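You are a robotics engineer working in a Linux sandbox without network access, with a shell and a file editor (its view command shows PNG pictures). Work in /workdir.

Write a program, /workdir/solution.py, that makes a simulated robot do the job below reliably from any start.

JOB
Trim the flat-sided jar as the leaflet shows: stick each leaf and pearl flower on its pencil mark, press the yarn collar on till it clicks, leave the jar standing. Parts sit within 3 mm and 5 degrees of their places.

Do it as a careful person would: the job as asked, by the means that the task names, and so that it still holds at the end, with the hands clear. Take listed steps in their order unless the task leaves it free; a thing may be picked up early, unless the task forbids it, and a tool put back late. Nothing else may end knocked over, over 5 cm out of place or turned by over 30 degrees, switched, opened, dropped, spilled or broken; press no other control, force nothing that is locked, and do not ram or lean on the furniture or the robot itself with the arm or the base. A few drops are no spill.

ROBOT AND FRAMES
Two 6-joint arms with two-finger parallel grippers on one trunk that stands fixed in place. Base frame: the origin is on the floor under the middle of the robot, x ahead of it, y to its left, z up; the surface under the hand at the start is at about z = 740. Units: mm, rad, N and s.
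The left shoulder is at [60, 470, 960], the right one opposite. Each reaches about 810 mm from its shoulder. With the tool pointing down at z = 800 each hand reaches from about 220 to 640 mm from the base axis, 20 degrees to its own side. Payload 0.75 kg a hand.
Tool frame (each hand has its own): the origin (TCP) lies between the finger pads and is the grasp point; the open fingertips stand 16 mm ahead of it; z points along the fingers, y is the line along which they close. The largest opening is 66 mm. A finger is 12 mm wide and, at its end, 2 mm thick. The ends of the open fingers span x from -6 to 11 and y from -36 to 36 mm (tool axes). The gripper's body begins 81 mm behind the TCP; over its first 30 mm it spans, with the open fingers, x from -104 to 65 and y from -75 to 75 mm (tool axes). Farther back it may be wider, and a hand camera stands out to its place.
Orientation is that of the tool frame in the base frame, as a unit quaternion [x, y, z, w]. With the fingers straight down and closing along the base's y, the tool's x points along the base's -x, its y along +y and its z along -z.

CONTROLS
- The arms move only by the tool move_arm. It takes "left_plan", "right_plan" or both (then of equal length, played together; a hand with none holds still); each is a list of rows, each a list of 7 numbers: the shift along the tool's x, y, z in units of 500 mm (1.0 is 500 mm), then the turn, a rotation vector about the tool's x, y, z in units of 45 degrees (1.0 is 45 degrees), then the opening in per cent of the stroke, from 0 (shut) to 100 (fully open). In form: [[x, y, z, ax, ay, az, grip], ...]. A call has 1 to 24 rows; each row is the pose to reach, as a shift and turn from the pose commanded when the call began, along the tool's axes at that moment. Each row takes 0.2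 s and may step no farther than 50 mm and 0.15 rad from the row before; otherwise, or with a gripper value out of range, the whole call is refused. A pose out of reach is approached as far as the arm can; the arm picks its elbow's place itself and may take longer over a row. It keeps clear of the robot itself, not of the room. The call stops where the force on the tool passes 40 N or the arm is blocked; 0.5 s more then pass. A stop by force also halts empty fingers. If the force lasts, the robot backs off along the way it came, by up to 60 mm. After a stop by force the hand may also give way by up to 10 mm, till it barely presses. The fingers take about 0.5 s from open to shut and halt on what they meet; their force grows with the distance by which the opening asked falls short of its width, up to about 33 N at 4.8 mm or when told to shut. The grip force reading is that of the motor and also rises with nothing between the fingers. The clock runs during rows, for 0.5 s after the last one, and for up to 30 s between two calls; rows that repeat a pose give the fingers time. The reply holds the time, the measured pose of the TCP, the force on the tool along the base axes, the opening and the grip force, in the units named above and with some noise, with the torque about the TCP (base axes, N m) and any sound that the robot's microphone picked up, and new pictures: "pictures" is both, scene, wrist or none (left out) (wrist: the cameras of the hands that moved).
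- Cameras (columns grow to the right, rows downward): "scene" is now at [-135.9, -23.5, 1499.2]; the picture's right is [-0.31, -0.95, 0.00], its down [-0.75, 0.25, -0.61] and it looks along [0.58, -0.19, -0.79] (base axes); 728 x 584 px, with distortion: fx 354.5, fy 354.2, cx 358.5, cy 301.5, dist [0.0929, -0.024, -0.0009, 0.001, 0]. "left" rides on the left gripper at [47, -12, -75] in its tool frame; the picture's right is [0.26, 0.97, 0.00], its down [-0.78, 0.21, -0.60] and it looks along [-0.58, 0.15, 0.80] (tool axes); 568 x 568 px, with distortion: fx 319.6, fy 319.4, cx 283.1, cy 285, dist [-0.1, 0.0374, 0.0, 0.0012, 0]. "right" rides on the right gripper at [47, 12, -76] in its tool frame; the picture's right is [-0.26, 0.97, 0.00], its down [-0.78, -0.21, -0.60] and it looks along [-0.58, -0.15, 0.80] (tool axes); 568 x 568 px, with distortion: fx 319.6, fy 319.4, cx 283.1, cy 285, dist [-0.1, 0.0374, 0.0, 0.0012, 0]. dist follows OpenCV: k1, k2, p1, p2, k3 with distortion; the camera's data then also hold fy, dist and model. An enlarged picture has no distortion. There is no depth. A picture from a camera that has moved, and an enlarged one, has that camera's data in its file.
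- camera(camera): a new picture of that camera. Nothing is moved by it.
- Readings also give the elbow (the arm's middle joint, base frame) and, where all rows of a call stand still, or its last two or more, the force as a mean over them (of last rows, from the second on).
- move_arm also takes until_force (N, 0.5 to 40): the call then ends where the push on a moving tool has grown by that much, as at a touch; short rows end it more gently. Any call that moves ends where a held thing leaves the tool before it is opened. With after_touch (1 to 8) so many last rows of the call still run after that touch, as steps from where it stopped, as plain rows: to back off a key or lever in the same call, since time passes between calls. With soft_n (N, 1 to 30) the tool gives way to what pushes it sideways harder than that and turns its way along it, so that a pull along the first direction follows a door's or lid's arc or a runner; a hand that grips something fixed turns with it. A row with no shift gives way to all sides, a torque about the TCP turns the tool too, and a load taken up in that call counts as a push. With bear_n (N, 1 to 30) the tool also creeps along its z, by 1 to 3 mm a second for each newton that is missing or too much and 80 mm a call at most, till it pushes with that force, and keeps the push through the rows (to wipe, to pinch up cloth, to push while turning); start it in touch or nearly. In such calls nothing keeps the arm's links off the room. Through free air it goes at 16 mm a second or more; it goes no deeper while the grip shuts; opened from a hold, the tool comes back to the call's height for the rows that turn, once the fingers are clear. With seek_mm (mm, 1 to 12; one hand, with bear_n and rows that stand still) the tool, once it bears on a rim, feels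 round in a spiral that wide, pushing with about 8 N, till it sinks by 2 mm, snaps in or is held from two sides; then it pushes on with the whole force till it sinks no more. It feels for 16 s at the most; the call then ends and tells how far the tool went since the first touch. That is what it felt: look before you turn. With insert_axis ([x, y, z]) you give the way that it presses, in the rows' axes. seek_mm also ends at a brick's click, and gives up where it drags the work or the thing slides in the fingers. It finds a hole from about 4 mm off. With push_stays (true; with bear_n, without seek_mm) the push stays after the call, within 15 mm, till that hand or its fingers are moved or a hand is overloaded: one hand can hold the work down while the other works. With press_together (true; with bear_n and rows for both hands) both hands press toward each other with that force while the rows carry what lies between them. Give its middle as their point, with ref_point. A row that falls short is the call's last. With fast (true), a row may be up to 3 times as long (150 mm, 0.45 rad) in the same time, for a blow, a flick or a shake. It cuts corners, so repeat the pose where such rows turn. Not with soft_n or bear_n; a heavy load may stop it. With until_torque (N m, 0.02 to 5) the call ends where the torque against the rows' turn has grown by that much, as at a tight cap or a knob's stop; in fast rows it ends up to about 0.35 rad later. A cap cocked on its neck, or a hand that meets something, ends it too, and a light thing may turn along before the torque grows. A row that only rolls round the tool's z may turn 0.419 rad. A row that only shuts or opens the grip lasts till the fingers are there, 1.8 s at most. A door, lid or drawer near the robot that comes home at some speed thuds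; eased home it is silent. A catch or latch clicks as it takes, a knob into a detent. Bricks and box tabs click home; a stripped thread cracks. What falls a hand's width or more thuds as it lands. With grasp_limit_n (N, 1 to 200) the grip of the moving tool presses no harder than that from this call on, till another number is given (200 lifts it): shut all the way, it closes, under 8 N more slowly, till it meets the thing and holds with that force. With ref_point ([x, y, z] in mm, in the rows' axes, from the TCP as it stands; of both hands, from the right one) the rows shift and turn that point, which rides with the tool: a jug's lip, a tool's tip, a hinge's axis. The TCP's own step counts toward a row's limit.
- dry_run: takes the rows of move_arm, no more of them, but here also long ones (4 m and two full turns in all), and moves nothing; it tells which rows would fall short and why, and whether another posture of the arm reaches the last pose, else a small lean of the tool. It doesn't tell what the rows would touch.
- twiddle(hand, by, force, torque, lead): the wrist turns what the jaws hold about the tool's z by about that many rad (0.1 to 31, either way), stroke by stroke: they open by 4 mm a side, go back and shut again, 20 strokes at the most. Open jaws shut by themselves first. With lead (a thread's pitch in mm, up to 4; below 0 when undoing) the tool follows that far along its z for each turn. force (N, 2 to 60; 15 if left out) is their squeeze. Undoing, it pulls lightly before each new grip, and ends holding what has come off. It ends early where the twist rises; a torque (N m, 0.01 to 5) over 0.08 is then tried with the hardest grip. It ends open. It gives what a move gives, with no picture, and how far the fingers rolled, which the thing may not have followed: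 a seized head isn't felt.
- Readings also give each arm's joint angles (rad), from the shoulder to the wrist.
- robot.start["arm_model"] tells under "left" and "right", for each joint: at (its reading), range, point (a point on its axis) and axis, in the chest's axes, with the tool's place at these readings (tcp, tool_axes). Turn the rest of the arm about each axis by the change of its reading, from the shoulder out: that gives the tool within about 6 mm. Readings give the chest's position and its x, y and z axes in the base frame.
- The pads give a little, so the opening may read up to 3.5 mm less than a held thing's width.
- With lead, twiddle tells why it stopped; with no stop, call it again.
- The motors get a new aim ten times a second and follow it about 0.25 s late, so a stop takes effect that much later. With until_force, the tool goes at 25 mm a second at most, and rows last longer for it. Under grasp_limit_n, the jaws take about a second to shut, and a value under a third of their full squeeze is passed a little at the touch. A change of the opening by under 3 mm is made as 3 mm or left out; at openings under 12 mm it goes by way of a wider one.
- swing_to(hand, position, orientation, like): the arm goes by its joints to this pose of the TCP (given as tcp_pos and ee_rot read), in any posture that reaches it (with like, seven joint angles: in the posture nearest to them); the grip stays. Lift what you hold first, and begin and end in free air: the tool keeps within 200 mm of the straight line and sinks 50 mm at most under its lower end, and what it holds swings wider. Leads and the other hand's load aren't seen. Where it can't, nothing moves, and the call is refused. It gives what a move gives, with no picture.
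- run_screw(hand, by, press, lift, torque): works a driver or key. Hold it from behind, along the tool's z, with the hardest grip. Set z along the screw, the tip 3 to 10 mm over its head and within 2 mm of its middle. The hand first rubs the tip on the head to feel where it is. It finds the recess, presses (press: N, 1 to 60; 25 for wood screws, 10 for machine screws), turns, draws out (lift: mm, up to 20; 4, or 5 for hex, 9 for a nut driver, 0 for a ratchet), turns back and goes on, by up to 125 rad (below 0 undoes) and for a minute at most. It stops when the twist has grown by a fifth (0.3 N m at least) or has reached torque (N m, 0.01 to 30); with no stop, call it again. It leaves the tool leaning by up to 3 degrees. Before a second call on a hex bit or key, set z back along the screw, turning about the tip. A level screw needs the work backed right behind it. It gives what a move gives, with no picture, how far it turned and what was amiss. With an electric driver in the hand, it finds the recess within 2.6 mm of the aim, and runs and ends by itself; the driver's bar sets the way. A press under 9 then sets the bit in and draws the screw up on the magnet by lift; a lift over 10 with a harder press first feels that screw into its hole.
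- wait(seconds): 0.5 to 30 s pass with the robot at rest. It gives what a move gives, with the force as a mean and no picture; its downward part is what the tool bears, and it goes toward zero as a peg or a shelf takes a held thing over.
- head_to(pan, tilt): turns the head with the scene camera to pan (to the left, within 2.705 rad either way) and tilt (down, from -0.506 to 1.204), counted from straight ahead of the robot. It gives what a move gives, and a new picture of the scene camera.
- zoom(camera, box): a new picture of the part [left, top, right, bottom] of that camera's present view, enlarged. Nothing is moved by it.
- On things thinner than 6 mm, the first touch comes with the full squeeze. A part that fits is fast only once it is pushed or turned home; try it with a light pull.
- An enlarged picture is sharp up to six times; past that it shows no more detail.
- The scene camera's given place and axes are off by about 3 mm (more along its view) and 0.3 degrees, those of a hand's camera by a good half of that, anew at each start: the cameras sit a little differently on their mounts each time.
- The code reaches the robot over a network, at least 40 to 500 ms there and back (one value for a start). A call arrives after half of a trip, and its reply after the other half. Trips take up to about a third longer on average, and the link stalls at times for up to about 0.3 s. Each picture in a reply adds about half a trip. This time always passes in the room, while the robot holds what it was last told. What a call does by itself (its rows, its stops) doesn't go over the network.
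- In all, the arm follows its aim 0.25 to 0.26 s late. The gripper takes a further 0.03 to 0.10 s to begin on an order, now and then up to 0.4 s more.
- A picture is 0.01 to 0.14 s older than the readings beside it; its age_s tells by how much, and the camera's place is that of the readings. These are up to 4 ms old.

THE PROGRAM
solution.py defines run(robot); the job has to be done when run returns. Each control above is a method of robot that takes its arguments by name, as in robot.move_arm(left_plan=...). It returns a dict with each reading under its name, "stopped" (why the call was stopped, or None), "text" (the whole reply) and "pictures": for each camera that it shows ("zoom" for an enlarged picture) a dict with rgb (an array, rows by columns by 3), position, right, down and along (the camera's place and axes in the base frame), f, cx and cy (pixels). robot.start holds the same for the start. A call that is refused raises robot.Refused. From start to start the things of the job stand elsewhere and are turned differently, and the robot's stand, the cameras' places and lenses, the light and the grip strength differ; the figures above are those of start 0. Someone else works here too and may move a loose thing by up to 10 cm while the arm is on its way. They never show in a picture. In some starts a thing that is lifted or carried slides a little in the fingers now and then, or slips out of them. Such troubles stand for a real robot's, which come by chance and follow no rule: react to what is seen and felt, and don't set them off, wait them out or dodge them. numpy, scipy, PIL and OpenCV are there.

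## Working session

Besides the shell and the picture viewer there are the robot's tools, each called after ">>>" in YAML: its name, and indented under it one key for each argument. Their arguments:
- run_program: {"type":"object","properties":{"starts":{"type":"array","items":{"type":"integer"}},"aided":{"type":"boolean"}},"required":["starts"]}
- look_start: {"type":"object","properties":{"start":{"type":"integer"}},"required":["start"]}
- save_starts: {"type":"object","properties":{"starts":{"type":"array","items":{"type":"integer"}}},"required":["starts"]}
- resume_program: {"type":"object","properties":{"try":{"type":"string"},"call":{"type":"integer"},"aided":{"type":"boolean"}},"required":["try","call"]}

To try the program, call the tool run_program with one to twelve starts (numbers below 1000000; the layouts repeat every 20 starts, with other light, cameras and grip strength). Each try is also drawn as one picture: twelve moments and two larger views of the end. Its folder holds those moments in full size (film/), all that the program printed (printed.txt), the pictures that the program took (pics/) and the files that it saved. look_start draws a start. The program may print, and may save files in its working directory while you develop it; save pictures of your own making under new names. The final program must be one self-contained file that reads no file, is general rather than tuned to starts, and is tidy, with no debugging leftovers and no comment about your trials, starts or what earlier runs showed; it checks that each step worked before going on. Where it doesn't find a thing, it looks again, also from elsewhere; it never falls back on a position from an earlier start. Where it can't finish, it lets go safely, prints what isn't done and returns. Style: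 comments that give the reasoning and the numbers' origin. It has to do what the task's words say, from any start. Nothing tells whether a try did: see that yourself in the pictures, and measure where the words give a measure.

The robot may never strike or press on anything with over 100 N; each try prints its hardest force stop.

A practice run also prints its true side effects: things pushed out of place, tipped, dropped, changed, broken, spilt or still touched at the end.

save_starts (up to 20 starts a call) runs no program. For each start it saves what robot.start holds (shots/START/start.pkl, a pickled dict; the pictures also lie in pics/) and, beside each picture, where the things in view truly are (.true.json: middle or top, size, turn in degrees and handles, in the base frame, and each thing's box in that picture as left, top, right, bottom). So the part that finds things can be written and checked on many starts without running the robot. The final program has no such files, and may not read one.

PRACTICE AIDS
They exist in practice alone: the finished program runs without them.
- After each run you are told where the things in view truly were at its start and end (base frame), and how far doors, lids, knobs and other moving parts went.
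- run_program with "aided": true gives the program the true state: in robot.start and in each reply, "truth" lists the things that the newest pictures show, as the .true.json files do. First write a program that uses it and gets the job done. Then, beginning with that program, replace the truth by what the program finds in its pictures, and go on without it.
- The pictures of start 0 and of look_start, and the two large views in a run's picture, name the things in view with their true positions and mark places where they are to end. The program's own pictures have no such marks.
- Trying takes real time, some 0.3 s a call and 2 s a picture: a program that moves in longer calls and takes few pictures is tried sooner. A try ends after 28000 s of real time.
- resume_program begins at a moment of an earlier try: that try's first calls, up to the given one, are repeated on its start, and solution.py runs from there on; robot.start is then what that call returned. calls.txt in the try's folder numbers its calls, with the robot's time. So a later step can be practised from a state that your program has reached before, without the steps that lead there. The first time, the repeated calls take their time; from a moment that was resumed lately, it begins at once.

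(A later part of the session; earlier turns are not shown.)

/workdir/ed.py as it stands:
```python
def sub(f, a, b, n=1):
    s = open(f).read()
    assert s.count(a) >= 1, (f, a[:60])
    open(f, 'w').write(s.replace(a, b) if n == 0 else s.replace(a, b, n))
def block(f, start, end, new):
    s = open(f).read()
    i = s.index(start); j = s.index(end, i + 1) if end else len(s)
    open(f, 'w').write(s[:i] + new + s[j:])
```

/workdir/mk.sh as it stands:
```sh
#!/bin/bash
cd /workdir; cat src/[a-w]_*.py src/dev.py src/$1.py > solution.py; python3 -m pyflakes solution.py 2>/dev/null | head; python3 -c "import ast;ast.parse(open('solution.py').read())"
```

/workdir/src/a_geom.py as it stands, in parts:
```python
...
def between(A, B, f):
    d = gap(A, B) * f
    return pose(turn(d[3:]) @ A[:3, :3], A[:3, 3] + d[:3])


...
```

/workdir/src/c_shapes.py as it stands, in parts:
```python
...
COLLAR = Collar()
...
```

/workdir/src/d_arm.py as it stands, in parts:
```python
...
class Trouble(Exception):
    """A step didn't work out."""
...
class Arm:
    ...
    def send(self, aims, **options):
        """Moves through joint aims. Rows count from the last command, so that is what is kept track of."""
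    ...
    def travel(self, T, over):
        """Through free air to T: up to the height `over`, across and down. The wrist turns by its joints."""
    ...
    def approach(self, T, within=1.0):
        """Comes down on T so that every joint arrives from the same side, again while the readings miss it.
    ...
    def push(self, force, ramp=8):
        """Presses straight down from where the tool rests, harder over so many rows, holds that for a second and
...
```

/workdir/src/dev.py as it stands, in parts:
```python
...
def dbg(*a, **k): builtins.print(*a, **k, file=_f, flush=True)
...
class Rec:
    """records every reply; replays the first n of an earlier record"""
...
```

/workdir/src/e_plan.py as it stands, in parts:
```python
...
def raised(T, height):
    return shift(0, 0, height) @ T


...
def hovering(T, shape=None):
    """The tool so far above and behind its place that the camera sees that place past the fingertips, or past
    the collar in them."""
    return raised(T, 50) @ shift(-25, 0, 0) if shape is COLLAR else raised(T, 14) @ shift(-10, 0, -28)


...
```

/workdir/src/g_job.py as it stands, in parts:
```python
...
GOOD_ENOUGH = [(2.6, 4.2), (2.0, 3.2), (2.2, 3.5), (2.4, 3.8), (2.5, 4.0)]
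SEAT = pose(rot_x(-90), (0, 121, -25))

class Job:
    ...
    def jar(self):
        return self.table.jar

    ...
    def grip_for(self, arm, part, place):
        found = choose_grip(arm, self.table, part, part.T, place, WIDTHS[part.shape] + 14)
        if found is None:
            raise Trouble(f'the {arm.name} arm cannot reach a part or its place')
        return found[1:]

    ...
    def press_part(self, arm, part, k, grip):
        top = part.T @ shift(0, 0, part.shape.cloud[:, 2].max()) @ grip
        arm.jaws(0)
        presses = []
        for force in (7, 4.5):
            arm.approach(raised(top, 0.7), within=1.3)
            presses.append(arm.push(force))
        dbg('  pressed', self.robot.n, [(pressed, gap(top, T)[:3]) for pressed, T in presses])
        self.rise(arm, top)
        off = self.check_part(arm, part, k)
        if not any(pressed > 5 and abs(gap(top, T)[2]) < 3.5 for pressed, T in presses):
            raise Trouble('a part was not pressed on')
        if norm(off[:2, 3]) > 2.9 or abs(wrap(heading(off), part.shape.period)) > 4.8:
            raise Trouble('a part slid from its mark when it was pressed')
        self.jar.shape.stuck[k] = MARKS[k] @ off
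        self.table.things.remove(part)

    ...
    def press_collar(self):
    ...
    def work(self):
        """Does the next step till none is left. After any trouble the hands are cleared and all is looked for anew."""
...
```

>>> resume_program:
  try: "039_start106"
  call: 75

```text
start 106: the program ran to its end; ended at 194 s after 33 calls; force stops 0; side effects: none; picture: runs/063_start106/film.png
truly, at the start (base frame, mm): flat-sided jar middle [455.0, 50.0, 804.0], turned -90.0 degrees; glitter leaf middle [341.0, 308.0, 772.0], turned -77.0 degrees; glitter leaf middle [405.0, 322.0, 772.0], turned -77.0 degrees; glitter leaf middle [468.0, 336.0, 772.0], turned -77.0 degrees; large pearl flower middle [389.0, -188.0, 773.0], turned -88.0 degrees; large pearl flower middle [464.0, -185.0, 773.0], turned -54.0 degrees; large pearl flower middle [466.0, -260.0, 773.0], turned -37.0 degrees; yarn collar middle [444.0, 439.0, 766.0], turned -30.0 degrees; flower board middle [436.0, -231.0, 755.0], turned -88.0 degrees; leaf board middle [397.0, 356.0, 755.0], turned -77.0 degrees
truly, at the end (base frame, mm): flat-sided jar middle [416.0, -77.0, 804.0], turned 34.0 degrees; glitter leaf middle [417.0, -109.0, 819.0], turned 34.0 degrees; glitter leaf middle [405.0, 322.0, 772.0], turned -77.0 degrees; glitter leaf middle [469.0, 336.0, 772.0], turned -77.0 degrees; large pearl flower middle [389.0, -188.0, 773.0], turned -88.0 degrees; yarn collar middle [444.0, 439.0, 766.0], turned -30.0 degrees; flower board middle [436.0, -231.0, 755.0], turned -88.0 degrees; jar leaflet middle [676.0, -47.0, 873.0], turned -91.0 degrees; leaf board middle [398.0, 356.0, 755.0], turned -77.0 degrees
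[(A(h=0.3), P(9, 2)) for _ in range(3)]; A(); P(7)
[-1.14 -1.49  0.28]
ALL STUCK
```

>>> resume_program:
  try: "039_start106"
  call: 75

```text
start 106: the program ran to its end; ended at 188 s after 29 calls; force stops 0; side effects: none; picture: runs/064_start106/film.png
truly, at the start (base frame, mm): flat-sided jar middle [455.0, 50.0, 804.0], turned -90.0 degrees; glitter leaf middle [341.0, 308.0, 772.0], turned -77.0 degrees; glitter leaf middle [405.0, 322.0, 772.0], turned -77.0 degrees; glitter leaf middle [468.0, 336.0, 772.0], turned -77.0 degrees; large pearl flower middle [389.0, -188.0, 773.0], turned -88.0 degrees; large pearl flower middle [464.0, -185.0, 773.0], turned -54.0 degrees; large pearl flower middle [466.0, -260.0, 773.0], turned -37.0 degrees; yarn collar middle [444.0, 439.0, 766.0], turned -30.0 degrees; flower board middle [436.0, -231.0, 755.0], turned -88.0 degrees; leaf board middle [397.0, 356.0, 755.0], turned -77.0 degrees
truly, at the end (base frame, mm): flat-sided jar middle [415.0, -75.0, 804.0], turned 34.0 degrees; glitter leaf middle [416.0, -107.0, 819.0], turned 34.0 degrees; glitter leaf middle [405.0, 322.0, 772.0], turned -77.0 degrees; glitter leaf middle [469.0, 336.0, 772.0], turned -77.0 degrees; large pearl flower middle [389.0, -188.0, 773.0], turned -88.0 degrees; yarn collar middle [444.0, 439.0, 766.0], turned -30.0 degrees; flower board middle [436.0, -231.0, 755.0], turned -88.0 degrees; jar leaflet middle [676.0, -47.0, 873.0], turned -91.0 degrees; leaf board middle [398.0, 356.0, 755.0], turned -77.0 degrees
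[(A(h=0.3), P(9, 2)) for _ in range(3)]; A(); P(7)
[-1.17 -1.55  0.21]
ALL STUCK
```

```bash
cd /workdir; cp -r src old/src_064
python3 - <<'E'
from ed import *
sub('src/g_job.py', """        for force in (7, 4.5):
            arm.approach(raised(top, 0.7), within=1.3)
            presses.append(arm.push(force))
""", """        for force, ramp in PRESSES:
            arm.approach(raised(top, 0.3), within=1.3)
            presses.append(arm.push(force, ramp))
""")
sub('src/g_job.py', "SEAT = pose", "PRESSES = [(9, 2), (9, 2), (9, 2), (7, 8)]\nSEAT = pose")
E
cat src/e_plan.py | sed -n '1,243p;264,330p'
```

```text
TIP = np.array([3.5, 0, 16])
PAD = np.array([2.7, 0, 6])
HAND = np.array([(x, y, z) for xs, w, z in (((-104, 65), 75, -81), ((-6, 11), 36, 16)) for x in xs for y in (-w, w)])
GRIPPER = np.array([(x, side * w, z) for side in (-1, -0.5, 0, 0.5, 1) for x, w, z in (
    (-106, 24, -104), (-78, 24, -95), (-50, 24, -86), (-22, 77, -77), (22, 77, -77), (45, 27, -76), (67, 27, -76))])


def fingers(opening):
    """Points on the fingers, which are wedges with a tip of 10.4 by 2.2 mm."""
    return np.array([(x, side * (opening / 2 + thick), 16 - t) for t in (0, 5, 11, 19, 32, 50) for side in (-1, 1)
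                     for x in (-1.7 - 0.36 * t, 3.5, 8.7 + 0.2 * t) for thick in (0, 2.2 + 0.44 * t)])


def width(shape, held):
    """The width between the jaws of a thing that has this pose in the tool's frame."""
    return 42.0 if isinstance(shape, Jar) else np.ptp(apply(held, shape.cloud)[:, 1])


def neck_grip(lean, around=0):
    """The tool in the jar's frame: `lean` degrees off the jar's axis, `around` degrees from the marked side."""
    R = rot_y(around) @ rot_x(lean - 90) @ np.array([[0, -1.0, 0], [-1, 0, 0], [0, 0, -1]])
    a = np.radians(lean)
    return pose(R, np.array([0, 115.5 + 6 * np.sin(a) + 10 * np.cos(a), -25]) - R @ PAD)


def top_grip(height, turned=0, lean=0):
    """The tool in a part's frame: from above, with the fingertips' lower corner at this height. The more the tool
    leans, the less of the pads is beside a flat part, so the nearer that corner comes to its middle."""
    R, corner = rot_z(turned) @ rot_y(lean) @ DOWN, np.clip(lean / 35, -1, 1)
    return pose(R, [0, 0, height + 5.2 * (1 - abs(corner)) * abs(R[2, 0])] - R @ (TIP - [5.2 * corner, 0, 0]))


def raised(T, height):
    return shift(0, 0, height) @ T


def backed(T):
    """The tool drawn back along its fingers till they are clear of the jar's neck."""
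    return T @ shift(0, 0, -45)


def hovering(T, shape=None):
    """The tool so far above and behind its place that the camera sees that place past the fingertips, or past
    the collar in them."""
    return raised(T, 50) @ shift(-25, 0, 0) if shape is COLLAR else raised(T, 14) @ shift(-10, 0, -28)


def flipped(J):
    return J @ shift(0, 0, -50) @ pose(rot_y(180))


def is_upright(J):
    return J[2, 1] > 0.9


def upper_side(J):
    """By how many degrees a lying jar's upper side is round from the marked one."""
    return np.degrees(np.arctan2(J[2, 0], J[2, 2]))


def rising(J, n=15):
    """Poses that tip a lying jar up over the edge of its foot."""
    edge = np.r_[apply(J, [0, 0, -25])[:2], TABLE]
    axis = np.cross(J[:3, 1], [0, 0, 1])
    return [about(J, edge, turn(axis * f * np.pi / 2)) for f in np.linspace(0, 1, n + 1)]


def on_its_back(J):
    return J @ shift(0, 0, -50) @ pose(rot_x(-90)) @ shift(0, 0, 50)


def gliding(J, to, angle, n=None):
    """Poses that take a standing jar's axis to a place while it turns by an angle."""
    neck = apply(J, NECK)
    way = np.r_[to[:2] - neck[:2], 0]
    n = n or int(max(norm(way) / 15, abs(angle) / 6)) + 1
    return [shift(*way * f) @ about(J, neck, rot_z(angle * f)) for f in np.linspace(0, 1, n + 1)]


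def outline(left, right, low, high):
    """Points round a rectangle."""
    return along(np.array([(left, low, 0), (right, low, 0), (right, high, 0), (left, high, 0)], float), 44, 0, 0)[:, :3]


FOOT = outline(-38, 38, -50, 0)[:, [0, 2, 1]]
BED = outline(-40, 40, -50, 135)


class Table:
    """What is known to be table, and what stands and lies on it."""

    def __init__(self):
        self.boards = self.leaflet = self.rim = self.jar = None
        self.things, self.posts, self.hints, self.disproved, self.failed_grips = [], [], [], [], []

    def lay_out(self, picture, boards, leaflet):
        self.boards, self.leaflet, self.things = boards, leaflet, []
        corners = np.vstack([apply(B, BOARD.cloud) for B in boards])
        xs, ys = corners[:, 0].min() - 4 - np.arange(0, 200, 4), np.linspace(*[B[1, 3] for B in boards], 40)
        grid = np.stack(np.meshgrid(xs, ys, [TABLE]), -1)[:, :, 0]
        light = sample(picture.tints(corners[0], 1), picture.project(grid))[..., 2]
        edge = np.median(abs(light[:, 3:] - light[:, :-3]), 0) > 0.1
        if edge.any():
            corners = np.vstack([corners, grid[[0, -1], edge.argmax()]])
        self.rim = ConvexHull(corners[:, :2]).equations

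    def others(self, but=None):
        """The shapes and poses of the stuck parts and of the loose things."""
        return ([(PARTS[k], self.jar.T @ T) for k, T in self.jar.shape.stuck.items()]
                + [(thing.shape, thing.T) for thing in self.things if thing is not but])

    def ruled_out(self, place):
        return any(norm((place - other)[:2]) < 10 for other in self.disproved)

    def within(self, points):
        return -(points[..., :2] @ self.rim[:, :2].T + self.rim[:, 2]).max(-1)

    def off_boards(self, points):
        """The distance to the nearest board, below 0 over one."""
        points = np.concatenate([points[..., :2], 0 * points[..., :1]], -1)
        return np.min([(abs(apply(inv(B), points)[..., :2]) - [100, 120]).max(-1) for B in self.boards], 0)

    def off_leaflet(self, points):
        """The distance to the space behind the leaflet's face, which leans back by 143 mm over its 265."""
        x, y, z = np.moveaxis(apply(inv(self.leaflet), points), -1, 0)
        return np.max([0.47 * z - 0.88 * x, abs(y) - 210, z - 265], 0)

    def off_things(self, points):
        return np.min([np.linalg.norm(points[..., :2] - thing.T[:2, 3], axis=-1) - thing.shape.radius
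                       for thing in self.things] + [np.full(points.shape[:-1], 999.0)], 0)

    def room(self, points):
        return np.minimum(self.off_boards(points), self.off_things(points))

    def off_bodies(self, points, but):
        """The distance to the jar, the posts and the other parts. A part may lie on the jar, so that counts 4 mm lower."""
        bodies = [(self.jar.shape, raised(self.jar.T, -4)), (JAR_NECK, self.jar.T), *self.others(but)]
        return np.min([shape.distance(T, points) for shape, T in bodies + self.posts], 0)

    def above_ground(self, points):
        return np.minimum(points[..., 2] - TABLE, np.maximum(self.off_boards(points), points[..., 2] - TABLE - 18))

    def clears(self, T, part, places=np.zeros(3)):
        """Whether the gripper's body is free of everything with the tool at T, shifted by each of `places`."""
        body = apply(T, GRIPPER) + places[..., None, :]
        return ((np.minimum(self.above_ground(body), self.off_bodies(body, part)).min(-1) > 0)
                & (self.off_leaflet(apply(T, HAND) + places[..., None, :]).min(-1) > 12))

    def finger_room(self, T, part, opening):
        """The room round the open fingers at T, up to the 4 mm that are enough; 6 mm less where such a grip has failed."""
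        points = apply(T, fingers(opening))
        failed = sum(norm(apply(T, TIP) - apply(F, TIP)) < 10 and abs(T[:3, 1] @ F[:3, 1]) > 0.9 and T[:3, 2] @ F[:3, 2] > 0.98
                     for F in self.failed_grips)
        return min(self.above_ground(points + [0, 0, 4]).min(), self.off_bodies(points, part).min(), 4) - 6 * failed

    def places(self, step):
        """A grid over the table."""
        grid = np.stack(np.meshgrid(np.arange(200, 750, step), np.arange(-650, 650, step), [0.0]), -1).reshape(-1, 3)
        return grid[self.within(grid) > 0]


def tipping(arm, J, leans=(70, 80, 60)):
    """The grip and the joints' way for tipping up a jar that lies at J, with the run-in at both ends; or None."""
    for lean, aside in [(lean, aside) for lean in leans for aside in (0, -12, 12, -22, 22, -33, 33)]:
        grip = neck_grip(lean, upper_side(J) + aside)
        path = [T @ grip for T in rising(J, 3)]
        if arm.postures([backed(path[0]), *path, backed(path[-1])]) is not None:
            return grip
    return None


def beyond_reach(arms, J, places=np.zeros(3)):
    """By how much the farthest mark of a lying jar, shifted by each of `places`, is too far for its arm."""
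    marks = apply(J, [mark[:3, 3] for mark in MARKS]) + places[..., None, :]
    shoulders = np.array([arms[part is FLOWER].points[1] for part in PARTS])
    return np.linalg.norm((marks - shoulders)[..., :2], axis=-1).max(-1) - 592


def choose_bed(table, arms):
    """Where to lay the jar down: with the most to spare to the boards, the table's rim and the arms' reach."""
    places, options = table.places(6), []
    for yaw in range(10, 71, 5):
        J = lying(0, 0, yaw)
        spots = places[beyond_reach(arms, J, places) < 0]
        bed = spots[:, None] + apply(J, BED)
        spare = np.min([table.room(bed).min(1), table.within(bed[:, BED[:, 1] < 100]).min(1),
                        -beyond_reach(arms, J, spots),
                        605 - np.linalg.norm((spots + apply(J, NECK) - arms[1].points[1])[:, :2], axis=1)], 0)
        options += [(min(s, 25) - 0.03 * x - 0.05 * abs(yaw - 40), x, y, yaw) for s, (x, y, _) in zip(spare, spots) if s > 2]
    for _, x, y, yaw in sorted(options, reverse=True):
        if all(tipping(arms[1], lying(x + d, y + d, yaw), [70]) is not None for d in (-10, 0, 8)):
            return lying(x, y, yaw)
    raise Trouble('there is no room to lay the jar down')


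def choose_meeting(table, arms, J):
    """Where to stand the jar for the collar: both arms must reach it from straight above."""
    places = table.places(6)
    reach = np.max([np.linalg.norm((places - arm.points[1])[:, :2], axis=1) for arm in arms], 0)
    foot = places[:, None] + apply(J, FOOT) - apply(J, NECK)
    spare = np.min([table.room(foot).min(1), table.within(foot).min(1), 580 - reach], 0)
    if spare.max() < 2:
        raise Trouble('there is no room to stand the jar where both arms reach it')
    return places[spare.argmax()]


def carrying(arm, J, to, angle):
    """The grip on a standing jar and the way round in which the arm can carry and turn it; or None."""
    for lean in (0, 15, 30, 45) if is_upright(J) else (80, 70, 60):
        options = []
        for way in (angle, angle - np.copysign(360, angle))[:1 + (abs(angle) > 90)]:
            for around in range(0, 360, 20) if is_upright(J) else upper_side(J) + np.arange(-30, 31, 15):
                grip = neck_grip(lean, around)
                path = [T @ grip for T in gliding(J, to, way, int(abs(way) / 45) + 2)]
                qs = arm.postures([backed(path[0]), *path, backed(path[-1])])
                if qs is not None:
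                    options.append((abs(qs[:, 5]).max() + abs(qs[:, 3]).max() + abs(way) / 100, around, way))
        if options:
            _, around, way = min(options)
            return neck_grip(lean, around), way
    return None


def close_views(arm, table, part):
    """Poses for looking at a part: first straight down, where nothing hides it, then along free lines of sight that
    differ by 40 degrees or as much as the arm can manage."""
    views = []
    for lean, side in [(lean, side) for lean in (-14, -2, 12, 26, 42) for side in range(-150, 151, 30)]:
        V = arm.view(part.middle, 180 + 2 * max(lean - 20, 0), lean, side)
        if arm.postures([V]) is not None and table.clears(V, part) and table.finger_room(V, part, 66) > 3:
            way = (V @ arm.mount)[:3, 3] - part.middle
            ray = part.middle + np.outer([12, 18, 26, 40, 70], way / norm(way))
            free = min(table.above_ground(ray).min(), table.off_bodies(ray, part).min(), 7)
            views.append((V, way / norm(way), 4 * free - 0.02 * abs(side)))
    chosen = []
    while views and len(chosen) < 6:
        angles = [np.degrees(np.arccos(max(way @ other for _, other, _ in chosen))) if chosen else -np.degrees(np.arccos(way[2]))
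                  for _, way, _ in views]
        chosen.append(views.pop(np.argmax(np.minimum(angles, 40) + [merit for _, _, merit in views])))
        views = [view for view in views if view[1] @ chosen[-1][1] < 0.97]
    return [V for V, _, _ in chosen]




def choose_spot(arm, owner, table, part, held, lean):
    """The tool's pose for putting a held part down with this lean, on a free spot near the arm that is to use it."""
    places = table.places(12)
    off = table.off_boards(places)
    places[:, 2] = TABLE + 18 * (off < 0)
    spare = np.min([abs(off), table.within(places), table.off_bodies(places + [0, 0, 6], part)], 0)
    far = [np.linalg.norm((places - point)[:, :2], axis=1) for point in (owner.points[1], arm.points[1], part.middle)]
    cost = np.maximum(far[0], 440) + 0.3 * far[2] - 5 * places[:, 2]
    free = np.flatnonzero((spare > part.shape.radius + 18) & (far[1] < 660))
    places, options = places[free[np.argsort(cost[free])]][:400], []
    for turned in range(0, 360, 20):
        T = top_grip(0, turned, lean)
        T = shift(*-apply(T @ held, part.shape.middle)[:2], -min(apply(T @ held, part.shape.cloud)[:, 2].min(), 0)) @ T
        for rank in np.flatnonzero(table.clears(T, part, places))[:200:4]:
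            qs = arm.postures([shift(*places[rank]) @ T, hovering(shift(*places[rank]) @ T)])
            if qs is not None:
                options.append((rank / 20 + abs(qs[0, [3, 5]]).sum(), shift(*places[rank]) @ T))
                break
    return min(options, key=lambda option: option[0])[1] if options else None


def closing_ways(part):
    """The level lines along which the jaws can close on a part: the grip's heading, and the sine of the angle by
    which that line misses a width of the part. A leaf is taken by its sides or tips, a round thing across."""
    x, y, z = part.T[:3, :3].T
    if part.shape is LEAF:
        return [(np.degrees(np.arctan2(axis[1], axis[0])) + side, abs(axis[2]) + penalty)
                for axis, penalty in ((y, 0), (x, 0.15)) for side in (90, -90)]
    return [(turned, abs(rot_z(turned)[:, 1] @ z)) for turned in np.degrees(np.arctan2(z[1], z[0])) + np.arange(0, 360, 15)]


def choose_regrip(arm, owner, table, part):
    """How to take a part that lies badly and to put it down as nearly face up as can be: the tool's two poses and the
    opening, or None. The tool rolls it about the line between the pads by leaning one way first and the other way
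    after. Let go within 65 degrees of face up, it falls flat."""
    middle, face = part.middle, part.T[:3, 2]
    floor = apply(part.T, part.shape.cloud)[:, 2].min()
    options = []
    for turned, skewed in closing_ways(part):
        forward = rot_z(turned)[:, 0]
        tilt = np.degrees(np.arctan2(face @ forward, face[2]))
        for lean in (0, 15, -15, 30, -30, 38, -38, 45, -45, 51, -51) if skewed < 0.65 else ():
            centred = shift(*middle[:2], 0) @ top_grip(max(floor + 0.5, middle[2] - 3), turned, lean)
            if not table.clears(centred, part) or arm.postures([centred, hovering(centred)]) is None:
                continue
            opening = min(width(part.shape, inv(centred) @ part.T) + (15 if part.shape is COLLAR else 8), 66)
            for aside in (0, -2.5, 2.5) if abs(lean) < 20 else (0,):
                T = shift(*aside * forward) @ centred
                cost = 30 * skewed + 0.12 * abs(lean) + abs(aside) - 6 * table.finger_room(T, part, opening)
                for last in (0, 15, -15, 30, -30, 45, -45, 52, -54, -60, -66, -72):
                    left = abs(wrap(tilt + last - lean))
                    options.append((cost + 0.08 * abs(last) + 0.25 * left + min(max(left - 60, 0), 20), T, opening, last))
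    refused = set()
    for _, T, opening, last in sorted(options, key=lambda option: option[0]):
        if last not in refused:
            spot = choose_spot(arm, owner, table, part, inv(T) @ part.T, last)
            if spot is not None:
                return T, spot, opening
            refused.add(last)
    return None
```

```bash
cd /workdir; cat src/f_scene.py src/c_sight.py; cat src/x13.py
```

```text
class Scene:
    """The head's camera, which finds things to about 8 mm while both arms are parked."""

    def __init__(self, robot, pan):
        self.robot = robot
        self.whole = Picture(robot.head_to(pan=pan, tilt=0.95)['pictures']['scene'])
        self.whole.cast = self.whole.grey_cast()

    def look_at(self, points, margin):
        reply = self.robot.zoom(camera='scene', box=self.whole.box(points, margin))
        return Picture(reply['pictures']['zoom'], self.whole.cast)

    def find_boards(self):
        guesses = [pose(rot_z(angle), (0, 0, TABLE)) for angle in range(0, 180, 8)]
        fits = [Fit([self.whole], BOARD, T, [20, 20, 2, 0.003, 0.003, 0.2])
                for _, T in scan(self.whole, BOARD, guesses, (450, 0), (170, 525), 350)[:4]]
        boards = [fit.T for fit in fits if fit.share > 0.65][:2]
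        if len(boards) < 2:
            raise Trouble('the two boards are not to be seen')
        return sorted(boards, key=lambda B: -B[1, 3])

    def find_leaflet(self):
        guesses = [pose(rot_z(angle), (0, 0, TABLE)) for angle in range(-28, 29, 4)]
        for _, T in scan(self.whole, LEAFLET, guesses, (720, 0), (150, 350), 100)[:3]:
            fit = Fit([self.whole], LEAFLET, T, [20, 20, 2, 0.003, 0.02, 0.2], (5, 3, 2, 1.5, 1))
            if fit.share > 0.6:
                return fit.T
        raise Trouble('the leaflet is not to be seen')

    def find_jar(self, shape, last):
        """The jar's pose, standing or lying, and whether it is known which of its wide sides has the marks."""
        on_side = pose(rot_y(90), (25, 0, -12))
        kinds = [[standing(0, 0, yaw) for yaw in range(0, 180, 15)],
                 [lying(0, 0, yaw) for yaw in range(0, 360, 12)],
                 [lying(0, 0, yaw) @ on_side for yaw in range(0, 360, 12)]]
        if last is not None and not is_upright(last):
            kinds[:2] = kinds[1::-1]
        spread = [20, 20, 3, 0.005, 0.005, 0.2]
        for guesses in kinds:
            for _, T in scan(self.whole, shape, guesses, (450, 0), (190, 330), 110)[:3]:
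                rough = Fit([self.whole], shape, T, spread, (5, 3, 2, 2))
                if rough.share < 0.55:
                    continue
                picture = self.look_at(apply(rough.T, shape.cloud), 25)
                fits = [Fit([picture], shape, J, spread) for J in (rough.T, flipped(rough.T))]
                dbg('  jar?', rough.T[:3, 3], [(round(f.share, 2), round(f.face, 2), f.face_shown) for f in fits])
                fits.sort(key=lambda fit: (fit.good, fit.face_shown, -fit.T[1, 2]))
                if fits[1].good:
                    found = fits[1].T
                    level = min((J for T in guesses for J in (T, flipped(T))), key=lambda J: norm(gap(J, found)[3:]))
                    J = pose(turn([0, 0, gap(level, found)[5]]) @ level[:3, :3], [*found[:2, 3], level[2, 3]])
                    return J, fits[0].face_shown or fits[1].face_shown
        raise Trouble('the jar is not to be seen')

    def find_loose(self, table, wanted):
        """Looks on the boards first, then round them, till as many loose things as are wanted are on the table: first
        for those that lie as they were laid out, then for fallen ones."""
        steps = [(0, 0), (80, 100), (80, -100), (-80, 100), (-80, -100)]
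        middles, pictures = [B[:2, 3] + step for step in steps for B in table.boards], {}
        for fallen in (False, True):
            for i, middle in enumerate(middles):
                if len(table.things) < sum(wanted.values()):
                    pictures[i] = pictures.get(i) or self.look_at([*middle, TABLE + 25], 160)
                    find_loose(pictures[i], middle, 180, table, wanted, fallen, sure=0.87)


def resting(T, shape, eye, table):
    """Moves a pose along the line of sight to what the thing can lie on: with the doubt about its height."""
    middle, lowest = apply(T, shape.middle), apply(T, shape.cloud)[:, 2].min()

    def at(height):
        return shift(*(middle - eye) * (height - lowest) / (middle[2] - eye[2])) @ T

    on_jar = apply(at(TABLE + 50), shape.middle)
    u, v, _ = apply(inv(table.jar.T), on_jar)
    if table.jar.T[2, 2] > 0.9 and abs(u) < 32 and 2 < v < 107 and not table.ruled_out(on_jar):
        return at(TABLE + 50), 2
    if table.off_boards(apply(at(TABLE + 18), shape.middle)) < 0:
        return at(TABLE + (18 if shape is COLLAR else 26)), 6
    return at(TABLE), 2


def stands_out(picture, T):
    """Whether the middle of a flower is lighter than what is round it, by 15 per cent: it is white on both sides."""
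    middle = apply(T, FLOWER.middle)
    inner, outer = (np.median(sample(picture.tints(middle, 0.5), picture.project(middle + ring(r, 0))[None])[..., 2]) for r in (2, 13))
    return inner - outer > 0.14


def find_loose(picture, middle, half, table, wanted, fallen, sure):
    """Adds what a picture shows in a square round `middle` to the table's things, up to the numbers wanted."""
    jar = table.jar
    laid_out = {COLLAR: [np.eye(3)] + [rot_z(a) @ rot_y(40) for a in range(0, 360, 30)],
                LEAF: [rot_z(a) for a in range(0, 180, 12)], FLOWER: [np.eye(3)]}
    picture.hide(apply(table.leaflet, LEAFLET.cloud))
    if jar.T[2, 2] < 0.9:
        picture.hide(apply(jar.T, jar.shape.cloud))
    for shape, least in ((COLLAR, 0.25), (LEAF, 0.4), (FLOWER, 0.22)):
        missing = wanted.get(shape, 0) - sum(thing.shape is shape for thing in table.things)
        if not missing:
            continue
        for other, T in table.others():
            picture.hide(apply(T, other.cloud * 1.15))
        guesses = [shape.posed(R, (0, 0, TABLE + 25)) for R in (attitudes(shape, 20) if fallen else laid_out[shape])]
        slack = 0.2 if fallen or shape is COLLAR else 0.003
        for score, T in scan(picture, shape, guesses, middle, (half, half), 120)[:30]:
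            if score < least or not missing:
                break
            fit = Fit([picture], shape, T, [3, 3, 2, slack, slack, 0.2])
            T, height = resting(fit.T, shape, picture.T[:3, 3], table)
            place = apply(T, shape.middle)
            right = (fit.share > 0.65 and (shape is not FLOWER or stands_out(picture, fit.T)) if fallen
                     else fit.good and fit.pearls > 0.035)
            dbg('  loose?', fallen, shape.kind, place, f'{score:.2f} {fit.share:.2f} {fit.pearls:.2f}') if right else 0
            if (not right or table.within(place) < -130 or table.off_leaflet(place) < 5 or table.ruled_out(place)
                    or any(norm((place - apply(U, other.middle))[:2]) < 10 for other, U in table.others())):
                continue
            if fallen and fit.share < sure:
                table.hints.append(place)
            else:
                table.things.append(Thing(shape, T, (6, 6, height, 1.0 if shape is FLOWER else 0.1)))
                missing -= 1


def ramp(x, low, high):
    return np.clip((x - low) / (high - low), 0, 1)


def likeness(kind, tints):
    blue, green, light = np.moveaxis(tints, -1, 0)
    if kind == BLUE:
        return ramp(blue, 0.1, 0.3)
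    if kind == NAVY:
        return ramp(blue, 0.1, 0.35) * ramp(green - 0.25 * blue, 0.15, 0.0)
    if kind == WOOD:
        return ramp(blue, -0.2, -0.35) * ramp(green, 0.5, 0.3)
    return ramp(abs(blue), 0.4, 0.25) * ramp(green, -0.25, -0.12) * ramp(light, 3.9, 4.2)


def contrast(kind, inner, outer):
    """How strongly two sides differ where the inner one has the thing's colour. Shadows count less than hues."""
    return np.sqrt((inner - outer) ** 2 @ np.float32([1, 0.5, 0.4])) * likeness(kind, inner)


def edges_in(picture, shape, T):
    """A shape's edge points in the base frame, their outward normals across the line of sight, kinds and errors."""
    eye = picture.T[:3, 3]
    rows = shape.edges(apply(inv(T), eye))
    points = apply(T, rows[:, :3])
    normals = np.cross(rows[:, 3:6] @ T[:3, :3].T, eye - points)
    return points, normals / np.linalg.norm(normals, axis=1)[:, None], rows[:, 6], rows[:, 7], rows[:, 8] > 0


def slide(picture, shape, guesses, reach):
    """Slides each guessed pose level over the picture by up to `reach`: a map for each of how well its edges fit."""
    middle = apply(guesses[0], shape.middle)
    plane = inv(picture.T) @ shift(*middle)
    cell, m = shape.cell, int(reach / shape.cell)
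    outlines = []
    for T in guesses:
        points, normals, kinds, _, _ = edges_in(picture, shape, T)
        a, b = (on_plane(plane, apply(inv(picture.T), p))[:, :2] for p in (points, points + 0.1 * normals))
        ways = np.round(np.arctan2(*(b - a).T[::-1]) * 8 / np.pi) % 16
        outlines.append(np.round(np.c_[a / cell, ways, kinds]).astype(int)[kinds != LINE])
    n = m + min(max(abs(o[:, :2]).max() for o in outlines), 150) + 2
    X, Y = np.meshgrid(*[np.arange(-n, n + 1.0)] * 2)
    uv = picture.project(middle + np.dstack([X, Y, 0 * X]) * cell)
    flat, clear = sample(picture.tints(middle, 0.5 * cell), uv), picture.shows(uv).astype(np.float32)
    maps = {}
    for way, kind in {tuple(row) for o in outlines for row in o[:, 2:]}:
        step = 1.6 * np.array([np.cos(way * np.pi / 8), np.sin(way * np.pi / 8)])
        inner, outer = (sample(flat, np.dstack([X, Y]) + n + side * step) for side in (-1, 1))
        strength = contrast(kind, inner, outer)
        maps[way, kind] = np.where(clear, strength / (strength + 0.3), 0.15)
    return np.array([sum(maps[way, kind][n + y - m:n + y + m + 1, n + x - m:n + x + m + 1]
                         for x, y, way, kind in o if max(abs(x), abs(y)) <= n - m) / len(o) + np.zeros((2 * m + 1,) * 2, np.float32)
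                     for o in outlines])


def search(picture, shape, guesses, reach):
    """The best (score, pose) at each good place within `reach` of the guesses, the best place first."""
    scores, cell = slide(picture, shape, guesses, reach), shape.cell
    best, apart, m = scores.max(0), 2 * int(0.5 * shape.radius / cell) + 1, scores.shape[1] // 2
    peaks = np.argwhere((best == cv2.dilate(best, np.ones((apart, apart)))) & (best > 0.2))
    return sorted(((best[y, x], shift((x - m) * cell, (y - m) * cell, 0) @ guesses[scores[:, y, x].argmax()])
                   for y, x in peaks), key=lambda found: -found[0])


def measure(picture, shape, T, width):
    """Looks `width` mm to both sides of each edge point for the true edge, or pencil line, in the picture."""
    points, normals, kinds, spreads, face = edges_in(picture, shape, T)
    offsets, found, visible = np.zeros(len(points)), np.zeros(len(points), bool), np.zeros(len(points), bool)
    for kind, fine in set(zip(kinds, face)):
        if fine and width > 4.5:
            continue
        rows = np.flatnonzero((kinds == kind) & (face == fine))
        side = max(0.7 if fine else 0.35 * width, 0.4, 1.5 * picture.grain(T[:3, 3]))
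        t = np.linspace(-1, 1, 41) * (min(width, 2.5) if fine else width)
        uv = [picture.project(points[rows, None] + (t + s)[:, None] * normals[rows, None]) for s in (-side, 0, side)]
        inner, on, outer = (sample(picture.tints(T[:3, 3], 0.15 if kind == LINE else 0.4 * side), u) for u in uv)
        if kind == LINE:
            strength = np.minimum(inner, outer)[..., 2] - on[..., 2]
        else:
            strength = contrast(kind, inner, outer)
        shown = picture.shows(uv[0]) & picture.shows(uv[2])
        strength = gaussian_filter1d(strength * shown, 1.5, axis=1)
        j = (strength * (1 - 0.3 * (t / t[-1]) ** 2)).argmax(1)
        top = strength[np.arange(len(rows)), j, None]
        weights = np.maximum(strength - 0.6 * top, 0) * (abs(t - t[j, None]) < 1.2 * side) + 1e-9
        offsets[rows] = weights @ t / weights.sum(1)
        visible[rows] = shown[:, 14:27].all(1)
        found[rows] = visible[rows] & (top[:, 0] > (0.05 if kind == LINE else 0.1)) & (j > 0) & (j < 40)
    return points, normals, kinds, spreads, face, offsets, found, visible


def facing(picture, T):
    """The cosine of the angle at which the camera sees the z side of a frame."""
    eye = apply(inv(T), picture.T[:3, 3])
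    return eye[2] / norm(eye)


def petal_turn(picture, T):
    """By how many degrees a flower's pearls are turned from its x axis: they are lighter than the gaps between."""
    points = np.array([ring(r, 4, 60) for r in (3.5, 4.5, 5.5)])
    uv = picture.project(apply(T, points))
    light, shown = sample(picture.tints(T[:3, 3], 0.3), uv)[..., 2], picture.shows(uv)
    light = (light - gaussian_filter1d(light, 5, mode='wrap')) * shown
    wave = (light * np.exp(5j * np.arctan2(points[..., 1], points[..., 0]))).sum() / max(shown.sum(), 1)
    return np.degrees(np.angle(wave)) / 5, abs(wave)


def glitter(picture, T):
    """The fine pattern of light and dark on the face of a leaf, in steps of 0.3 mm."""
    x, y = np.meshgrid(np.arange(-9, 9.1, 0.3), np.arange(-3.3, 3.4, 0.3))
    light = sample(picture.tints(T[:3, 3], 0.2), picture.project(apply(T, np.dstack([x, y, 0 * x + 4]))))[..., 2]
    return light - cv2.GaussianBlur(light, (0, 0), 5)


def alike(pattern, other):
    """The correlation of two such patterns, either end first and shifted by up to 0.9 mm."""
    return max(cv2.matchTemplate(pattern, np.ascontiguousarray(other[3:-3, 3:-3][::way, ::way]), cv2.TM_CCOEFF_NORMED).max()
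               for way in (1, -1))


class Fit:
    """The pose near a guess at which a shape's edges lie on those in the pictures.

    `spread` says how far the guess may be off: a shift of the shape's middle and a turn about it, in base axes.
    """

    def __init__(self, pictures, shape, guess, spread, widths=(4, 2.5, 1.5, 1, 0.7)):
        self.shape, self.T = shape, guess
        spread, swell = np.r_[spread, 0.5 * shape.spread], 0.0
        for width in shape.cell * np.array(widths):
            points, normals, kinds, errors, face, offsets, found, visible = (
                np.concatenate(part) for part in zip(*[measure(p, shape, self.T, width) for p in pictures]))
            before, middle = self.T, apply(self.T, shape.middle)
            H = np.c_[normals, np.cross(points - middle, normals), kinds != LINE]
            gone = np.r_[gap(guess @ shift(*shape.middle), before @ shift(*shape.middle)), 0]
            errors = np.maximum(errors, np.where(face, 0.35, 0.25) * (width - shape.cell))
            x = np.r_[np.zeros(6), swell]
            for scale in (6, 4, 3, 2, 2, 2):
                weights = found / errors ** 2 / (1 + ((offsets - H @ x) / (scale * errors)) ** 2) ** 2 / 3
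                information, pull = H.T @ (weights[:, None] * H), H.T @ (weights * offsets)
                x = np.linalg.solve(information + np.diag(spread ** -2), pull - gone / spread ** 2)
            swell = x[6]
            self.T = shift(*x[:3]) @ about(before, middle, turn(x[3:6]))
        hits = found & (abs(offsets - H @ x) < 2 * errors + 0.1)
        self.share, self.face = (hits[rows].sum() / max(visible[rows].sum(), 20) for rows in (~face, face))
        self.face_shown = visible[face].sum() >= 20
        self.swell = swell
        loose = np.r_[50, 50, 50, 0.5, 0.5, 0.5, spread[6]] ** -2
        self.covariance = np.linalg.inv(information + np.diag(loose))[:6, :6]
        self.pearls = 1.0
        if shape in PARTS:
            ray = self.T[:3, 3] - pictures[-1].T[:3, 3]
            self.covariance[:3, :3] += np.outer(ray, ray) * 0.05 ** 2
        if shape is FLOWER and facing(pictures[-1], self.T) > 0.3:
            angle, self.pearls = petal_turn(pictures[-1], self.T)
            self.T = self.T @ pose(rot_z(angle))
            self.covariance[5] = self.covariance[:, 5] = 0
            self.covariance[5, 5] = 0.02 ** 2

    @property
    def good(self):
        if self.face_shown:
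            return self.face > 0.55 and self.share > 0.45
        return self.share > 0.7 and self.pearls > 0.015


def about(T, point, R):
    """The pose T turned by R about a point."""
    return shift(*point) @ pose(R) @ shift(*-point) @ T


def spun(T, shape, angles):
    return [about(T, apply(T, shape.middle), rot_z(angle)) for angle in angles]


def unsure(picture, shape, guesses):
    """More guesses, for a camera that may be rolled by 8 degrees and 15 mm nearer or farther than it is thought."""
    middle = apply(guesses[0], shape.middle)
    ray = (middle - picture.T[:3, 3]) / norm(middle - picture.T[:3, 3])
    return [shift(*ray * depth) @ about(T, middle, turn(ray * np.radians(roll)))
            for T in guesses for depth in (0, -13, 13) for roll in (0, -4, 4, -8, 8)]


def scan(picture, shape, guesses, middle, half, tile):
    """Searches a rectangle tile by tile, since a thing's outline changes with the direction it is seen from."""
    found = []
    xs, ys = (m + (np.arange(n) - (n - 1) / 2) * 2 * h / n
              for m, h in zip(middle, half) for n in [int(np.ceil(2 * h / tile))])
    for x in xs:
        for y in ys:
            there = [shift(*np.r_[(x, y) - apply(T, shape.middle)[:2], 0]) @ T for T in guesses]
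            if picture.inside(picture.project(apply(there[0], shape.middle)), -tile / 2 / picture.grain(there[0][:3, 3])):
                found += search(picture, shape, there, 0.55 * tile)
    distinct = []
    for score, T in sorted(found, key=lambda found: -found[0]):
        if all(norm(apply(T, shape.middle) - apply(other, shape.middle)) > 0.7 * shape.radius for _, other in distinct):
            distinct.append((score, T))
    return distinct


def recognise(picture, shape, expected, spread, reach, others=()):
    """The fit of a shape that is within about `spread` (shift and turn) and at most `reach` of a pose; or None."""
    loose = 2 * spread + [2, 2, 0, 0, 0, 0.1]
    big = isinstance(shape, Jar)
    if big and reach < 25:
        fit = Fit([picture], shape, expected, loose)
        if fit.good:
            return fit
    angles = np.arange(-90, 90, 7.5)
    guesses = spun(expected, shape, [0] if shape is FLOWER else angles[abs(angles) < 8 + 170 * spread[5]])
    if big and norm(spread[3:5]) > 0.025:
        guesses = unsure(picture, shape, [expected])
    found = [T for _, T in search(picture, shape, guesses, reach) if all(norm(gap(T, other)[:2]) > 7 for other in others)]
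    for T in found[:3]:
        fit = Fit([picture], shape, T, loose, (6, 4, 2.5, 1.5, 1, 0.7) if big else (4, 2.5, 1.5, 1, 0.7))
        if fit.good:
            return fit
    return None


def crossing(sights, near):
    """Where lines of sight (picture, point on the line) cross, or `near` as far as they leave that open; and the
    widest miss."""
    lines = [(point, point - picture.T[:3, 3]) for picture, point in sights]
    lines = [(point, np.eye(3) - np.outer(way, way) / (way @ way)) for point, way in lines]
    middle = near + np.linalg.solve(sum(A for _, A in lines) + 0.002 * np.eye(3), sum(A @ (point - near) for point, A in lines))
    return middle, max(norm(A @ (middle - point)) for point, A in lines)


def fit_freely(pictures, shape, middle):
    """The pose of a thing that may be turned any way, from pictures that agree on its middle, and a mark for it: the
    share of its edges that fit. Slanted outlines tell little about a small thing's tilt, so it counts for much if
    the steepest view shows it flat. Nearly all things touch one of the levels."""
    guesses = [shape.posed(R, middle) for R in attitudes(shape, 10)]
    order = np.argsort(-sum(slide(picture, shape, guesses, 2.5 * shape.cell).max((1, 2)) for picture in pictures))
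    flat = [i for i in order if abs(guesses[i][2, 2]) > 0.999]
    above = Fit(pictures[:1], shape, guesses[flat[0]], [3, 3, 1, 1e-4, 1e-4, 0.3])
    bonus = 0.25 if above.share > 0.85 and abs(facing(pictures[0], above.T)) > 0.92 else 0.05
    options = []
    for guess, slack, bonus in [(above.T, 1e-4, bonus)] + [(guesses[i], 0.3, 0) for i in order[:3]]:
        fit = Fit(pictures, shape, guess, [3, 3, 3, slack, slack, 0.3])
        sink = min(LEVELS - apply(fit.T, shape.cloud)[:, 2].min(), key=abs)
        dbg('     option', fit.T[:3, 2], f'{sink:.1f} {fit.share:.2f} {above.share:.2f}')
        options.append((fit.share + bonus, shift(0, 0, sink) @ fit.T) if abs(sink) < 5 else (fit.share + bonus - 0.1, fit.T))
    return max(options, key=lambda option: option[0])


def mottling(picture, T):
    """How unevenly light the top of a flower is round its middle, leaving out the even slope of a shadow."""
    points = np.array([ring(r, 5.6, 30) for r in (1, 2, 3)])
    light = sample(picture.tints(T[:3, 3], 0.3), picture.project(apply(T, points)))[..., 2].ravel()
    plane = points.reshape(-1, 3)
    return (light - plane @ np.linalg.lstsq(plane, light, rcond=None)[0]).std()


def run(robot):
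    rng = np.random.default_rng(int(abs(robot.start['left_tcp_pos'][0]) * 10) + SEED)
    dropped = set()
    def drop(job, arm, key, goal):
        if key in dropped or arm.tool[2, 3] > TABLE + 58: return
        dropped.add(key)
        a = arm.tool
        for _ in range(50):
            f = 0.02 if rng.random() < 0.25 else rng.uniform(0, 0.95)
            p = a[:3, 3] + (goal - a[:3, 3]) * f; p[2] = rng.uniform(850, 875) + 50 * (key == 'collar')
            T = pose(rot_z(rng.uniform(0, 360)) @ rot_y(rng.uniform(-75, -40) if key != 'collar' else rng.uniform(-50, 20)) @ DOWN, p)
            if arm.postures([T]) is not None and job.table.clears(T, None): break
        arm.travel(T, p[2] + 15)
        arm.jaws(66)
        dbg('INJECT', job.robot.n, key, p)
        raise Trouble('injected')
    set_part, look_with, examine = Job.set_part, Job.look_with, Job.examine
    def my_set(job, arm, k, grip, aside):
        try: drop(job, arm, k, (job.jar.T @ MARKS[k])[:3, 3])
        except Trouble:
            arm.held = None; raise
        set_part(job, arm, k, grip, aside)
    take_part = Job.take_part
    def my_take(job, arm, part, T, opening):
        take_part(job, arm, part, T, opening)
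        if part.shape is COLLAR and part.T[2, 2] > .999:
            try: drop(job, arm, 'collar', job.jar.middle)
            except Trouble:
                arm.held = None; raise
    def my_examine(job, arm, part):
        try: examine(job, arm, part)
        finally:
            r = job.robot.camera(camera=arm.name) if 'truth' in robot.start else {}
            for t in r.get('truth', []):
                if norm(np.array(t.get('centre', [0, 0, 0])) - part.middle) < 25 and 'board' not in t['name']:
                    dbg(' TRUE', {k: v for k, v in t.items() if k not in ('box', 'size', 'handles')})
    Job.set_part, Job.take_part, Job.examine = my_set, my_take, my_examine
    Job(Rec(robot)).work()
SEED = 0
```

```bash
cd /workdir; cat > src/x16.py <<'E'
def run(robot):
    rng = np.random.default_rng(int(abs(robot.start['left_tcp_pos'][0]) * 10))
    done = []
    take_part = Job.take_part
    def my_take(job, arm, part, T, opening):
        take_part(job, arm, part, T, opening)
        if part.shape is COLLAR and part.T[2, 2] > .999 and not done and job.bringing:
            done.append(1)
            a, goal = arm.tool, hovering(job.jar.T @ SEAT @ job.grip_for(arm, part, job.jar.T @ SEAT)[1], COLLAR)
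            f = rng.uniform(0.05, 1.0)
            T = between(a, goal, f); T[2, 3] = 920
            arm.travel(T, 920)
            dbg('INJECT', job.robot.n, f, T[:3, 3])
            arm.grip = 100.0
            try: arm.send([arm.aim] * 3)
            finally: arm.held = None
            raise Trouble('injected')
    bring = Job.bring_collar
    def my_bring(job, *a):
        job.bringing = True
        try: bring(job, *a)
        finally: job.bringing = False
    Job.take_part, Job.bring_collar, Job.bringing = my_take, my_bring, False
    job = Job(Rec(robot))
    job.left_to_do = lambda: ['collar'] * (not job.collar_on)
    job.stick = lambda k: job.press_collar()
    job.check_trim = lambda: None
    job.work()
E
./mk.sh x16; grep -h "fell short" runs/0[23]*/printed.txt | sort | uniq -c | sort -rn | cut -c1-160; for f in $(grep -l "left the\|no longer" runs/0[23]*/printed.txt); do d=$(dirname $f); echo $d $(grep -B60 "TROUBLE.*fell short" $d/dbg.txt | grep "^STICK\|^COLLAR\|^TIP\|^CARRY\|TROUBLE.*fell" | cut -c1-14 | tr '\n' ';'); done
```

```text
      2 Looking again: the right arm fell short: stopped in row 5 (right hand): the held thing left the tool; the commanded pose is now the measured one
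      1 Looking again: the right arm fell short: stopped in row 6 (right hand): the held thing left the tool; the commanded pose is now the measured one
      1 Looking again: the right arm fell short: stopped in row 4 (right hand): the held thing left the tool; the commanded pose is now the measured one
      1 Looking again: the right arm fell short: stopped in row 21 (right hand): the held thing left the tool; the commanded pose is now the measured one
      1 Looking again: the right arm fell short: stopped in row 20 (right hand): the held thing left the tool; the commanded pose is now the measured one
      1 Looking again: the right arm fell short: stopped in row 11 (right hand): the held thing left the tool; the commanded pose is now the measured one
      1 Looking again: the right arm fell short: stopped in row 10 (right hand): the held thing left the tool; the commanded pose is now the measured one
      1 Looking again: the right arm fell short: out of reach
      1 Looking again: the left arm fell short: stopped in row 7 (left hand): the held thing left the tool; the commanded pose is now the measured one
      1 Looking again: the left arm fell short: stopped in row 6 (left hand): the held thing left the tool; the commanded pose is now the measured one
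      1 Looking again: the left arm fell short: stopped in row 5 (left hand): the held thing left the tool; the commanded pose is now the measured one
      1 Looking again: the left arm fell short: stopped in row 18 (left hand): the held thing left the tool; the commanded pose is now the measured one
      1 Looking again: the left arm fell short: stopped in row 12 (left hand): the held thing left the tool; the commanded pose is now the measured one
      1 Looking again: the left arm fell short: out of reach
runs/025_start69 CARRY 22 right;TIP 36 True ri;STICK 0 49 11.;TROUBLE 68 the;STICK 0 74 145;STICK 0 109 20;STICK 1 132 28;TROUBLE 142 th;STICK 2 255 53;STICK 3 277 10;STICK 4 301 63;TROUBLE 310 th;STICK 4 340 70;STICK 5 363 77;STICK 6 389 83;TROUBLE 400 th;
runs/032_start100 CARRY 22 right;TIP 36 True ri;TROUBLE 43 the;
runs/032_start104 STICK 5 200 33;STICK 6 223 37;TIP 247 False ;CARRY 258 righ;TROUBLE 267 th;CARRY 275 righ;TROUBLE 282 th;
runs/032_start106 CARRY 20 right;TIP 36 True ri;STICK 0 49 9.8;STICK 1 96 159;TROUBLE 105 th;
runs/032_start108 CARRY 22 right;TIP 38 True ri;STICK 0 48 9.8;TROUBLE 68 the;STICK 3 149 84;STICK 4 175 31;STICK 5 198 35;TROUBLE 208 th;STICK 5 214 37;STICK 6 240 43;TROUBLE 250 th;
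runs/039_start69 CARRY 22 right;TIP 38 True ri;STICK 0 49 11.;STICK 1 82 158;TROUBLE 93 the;STICK 5 232 47;TROUBLE 246 th;
```

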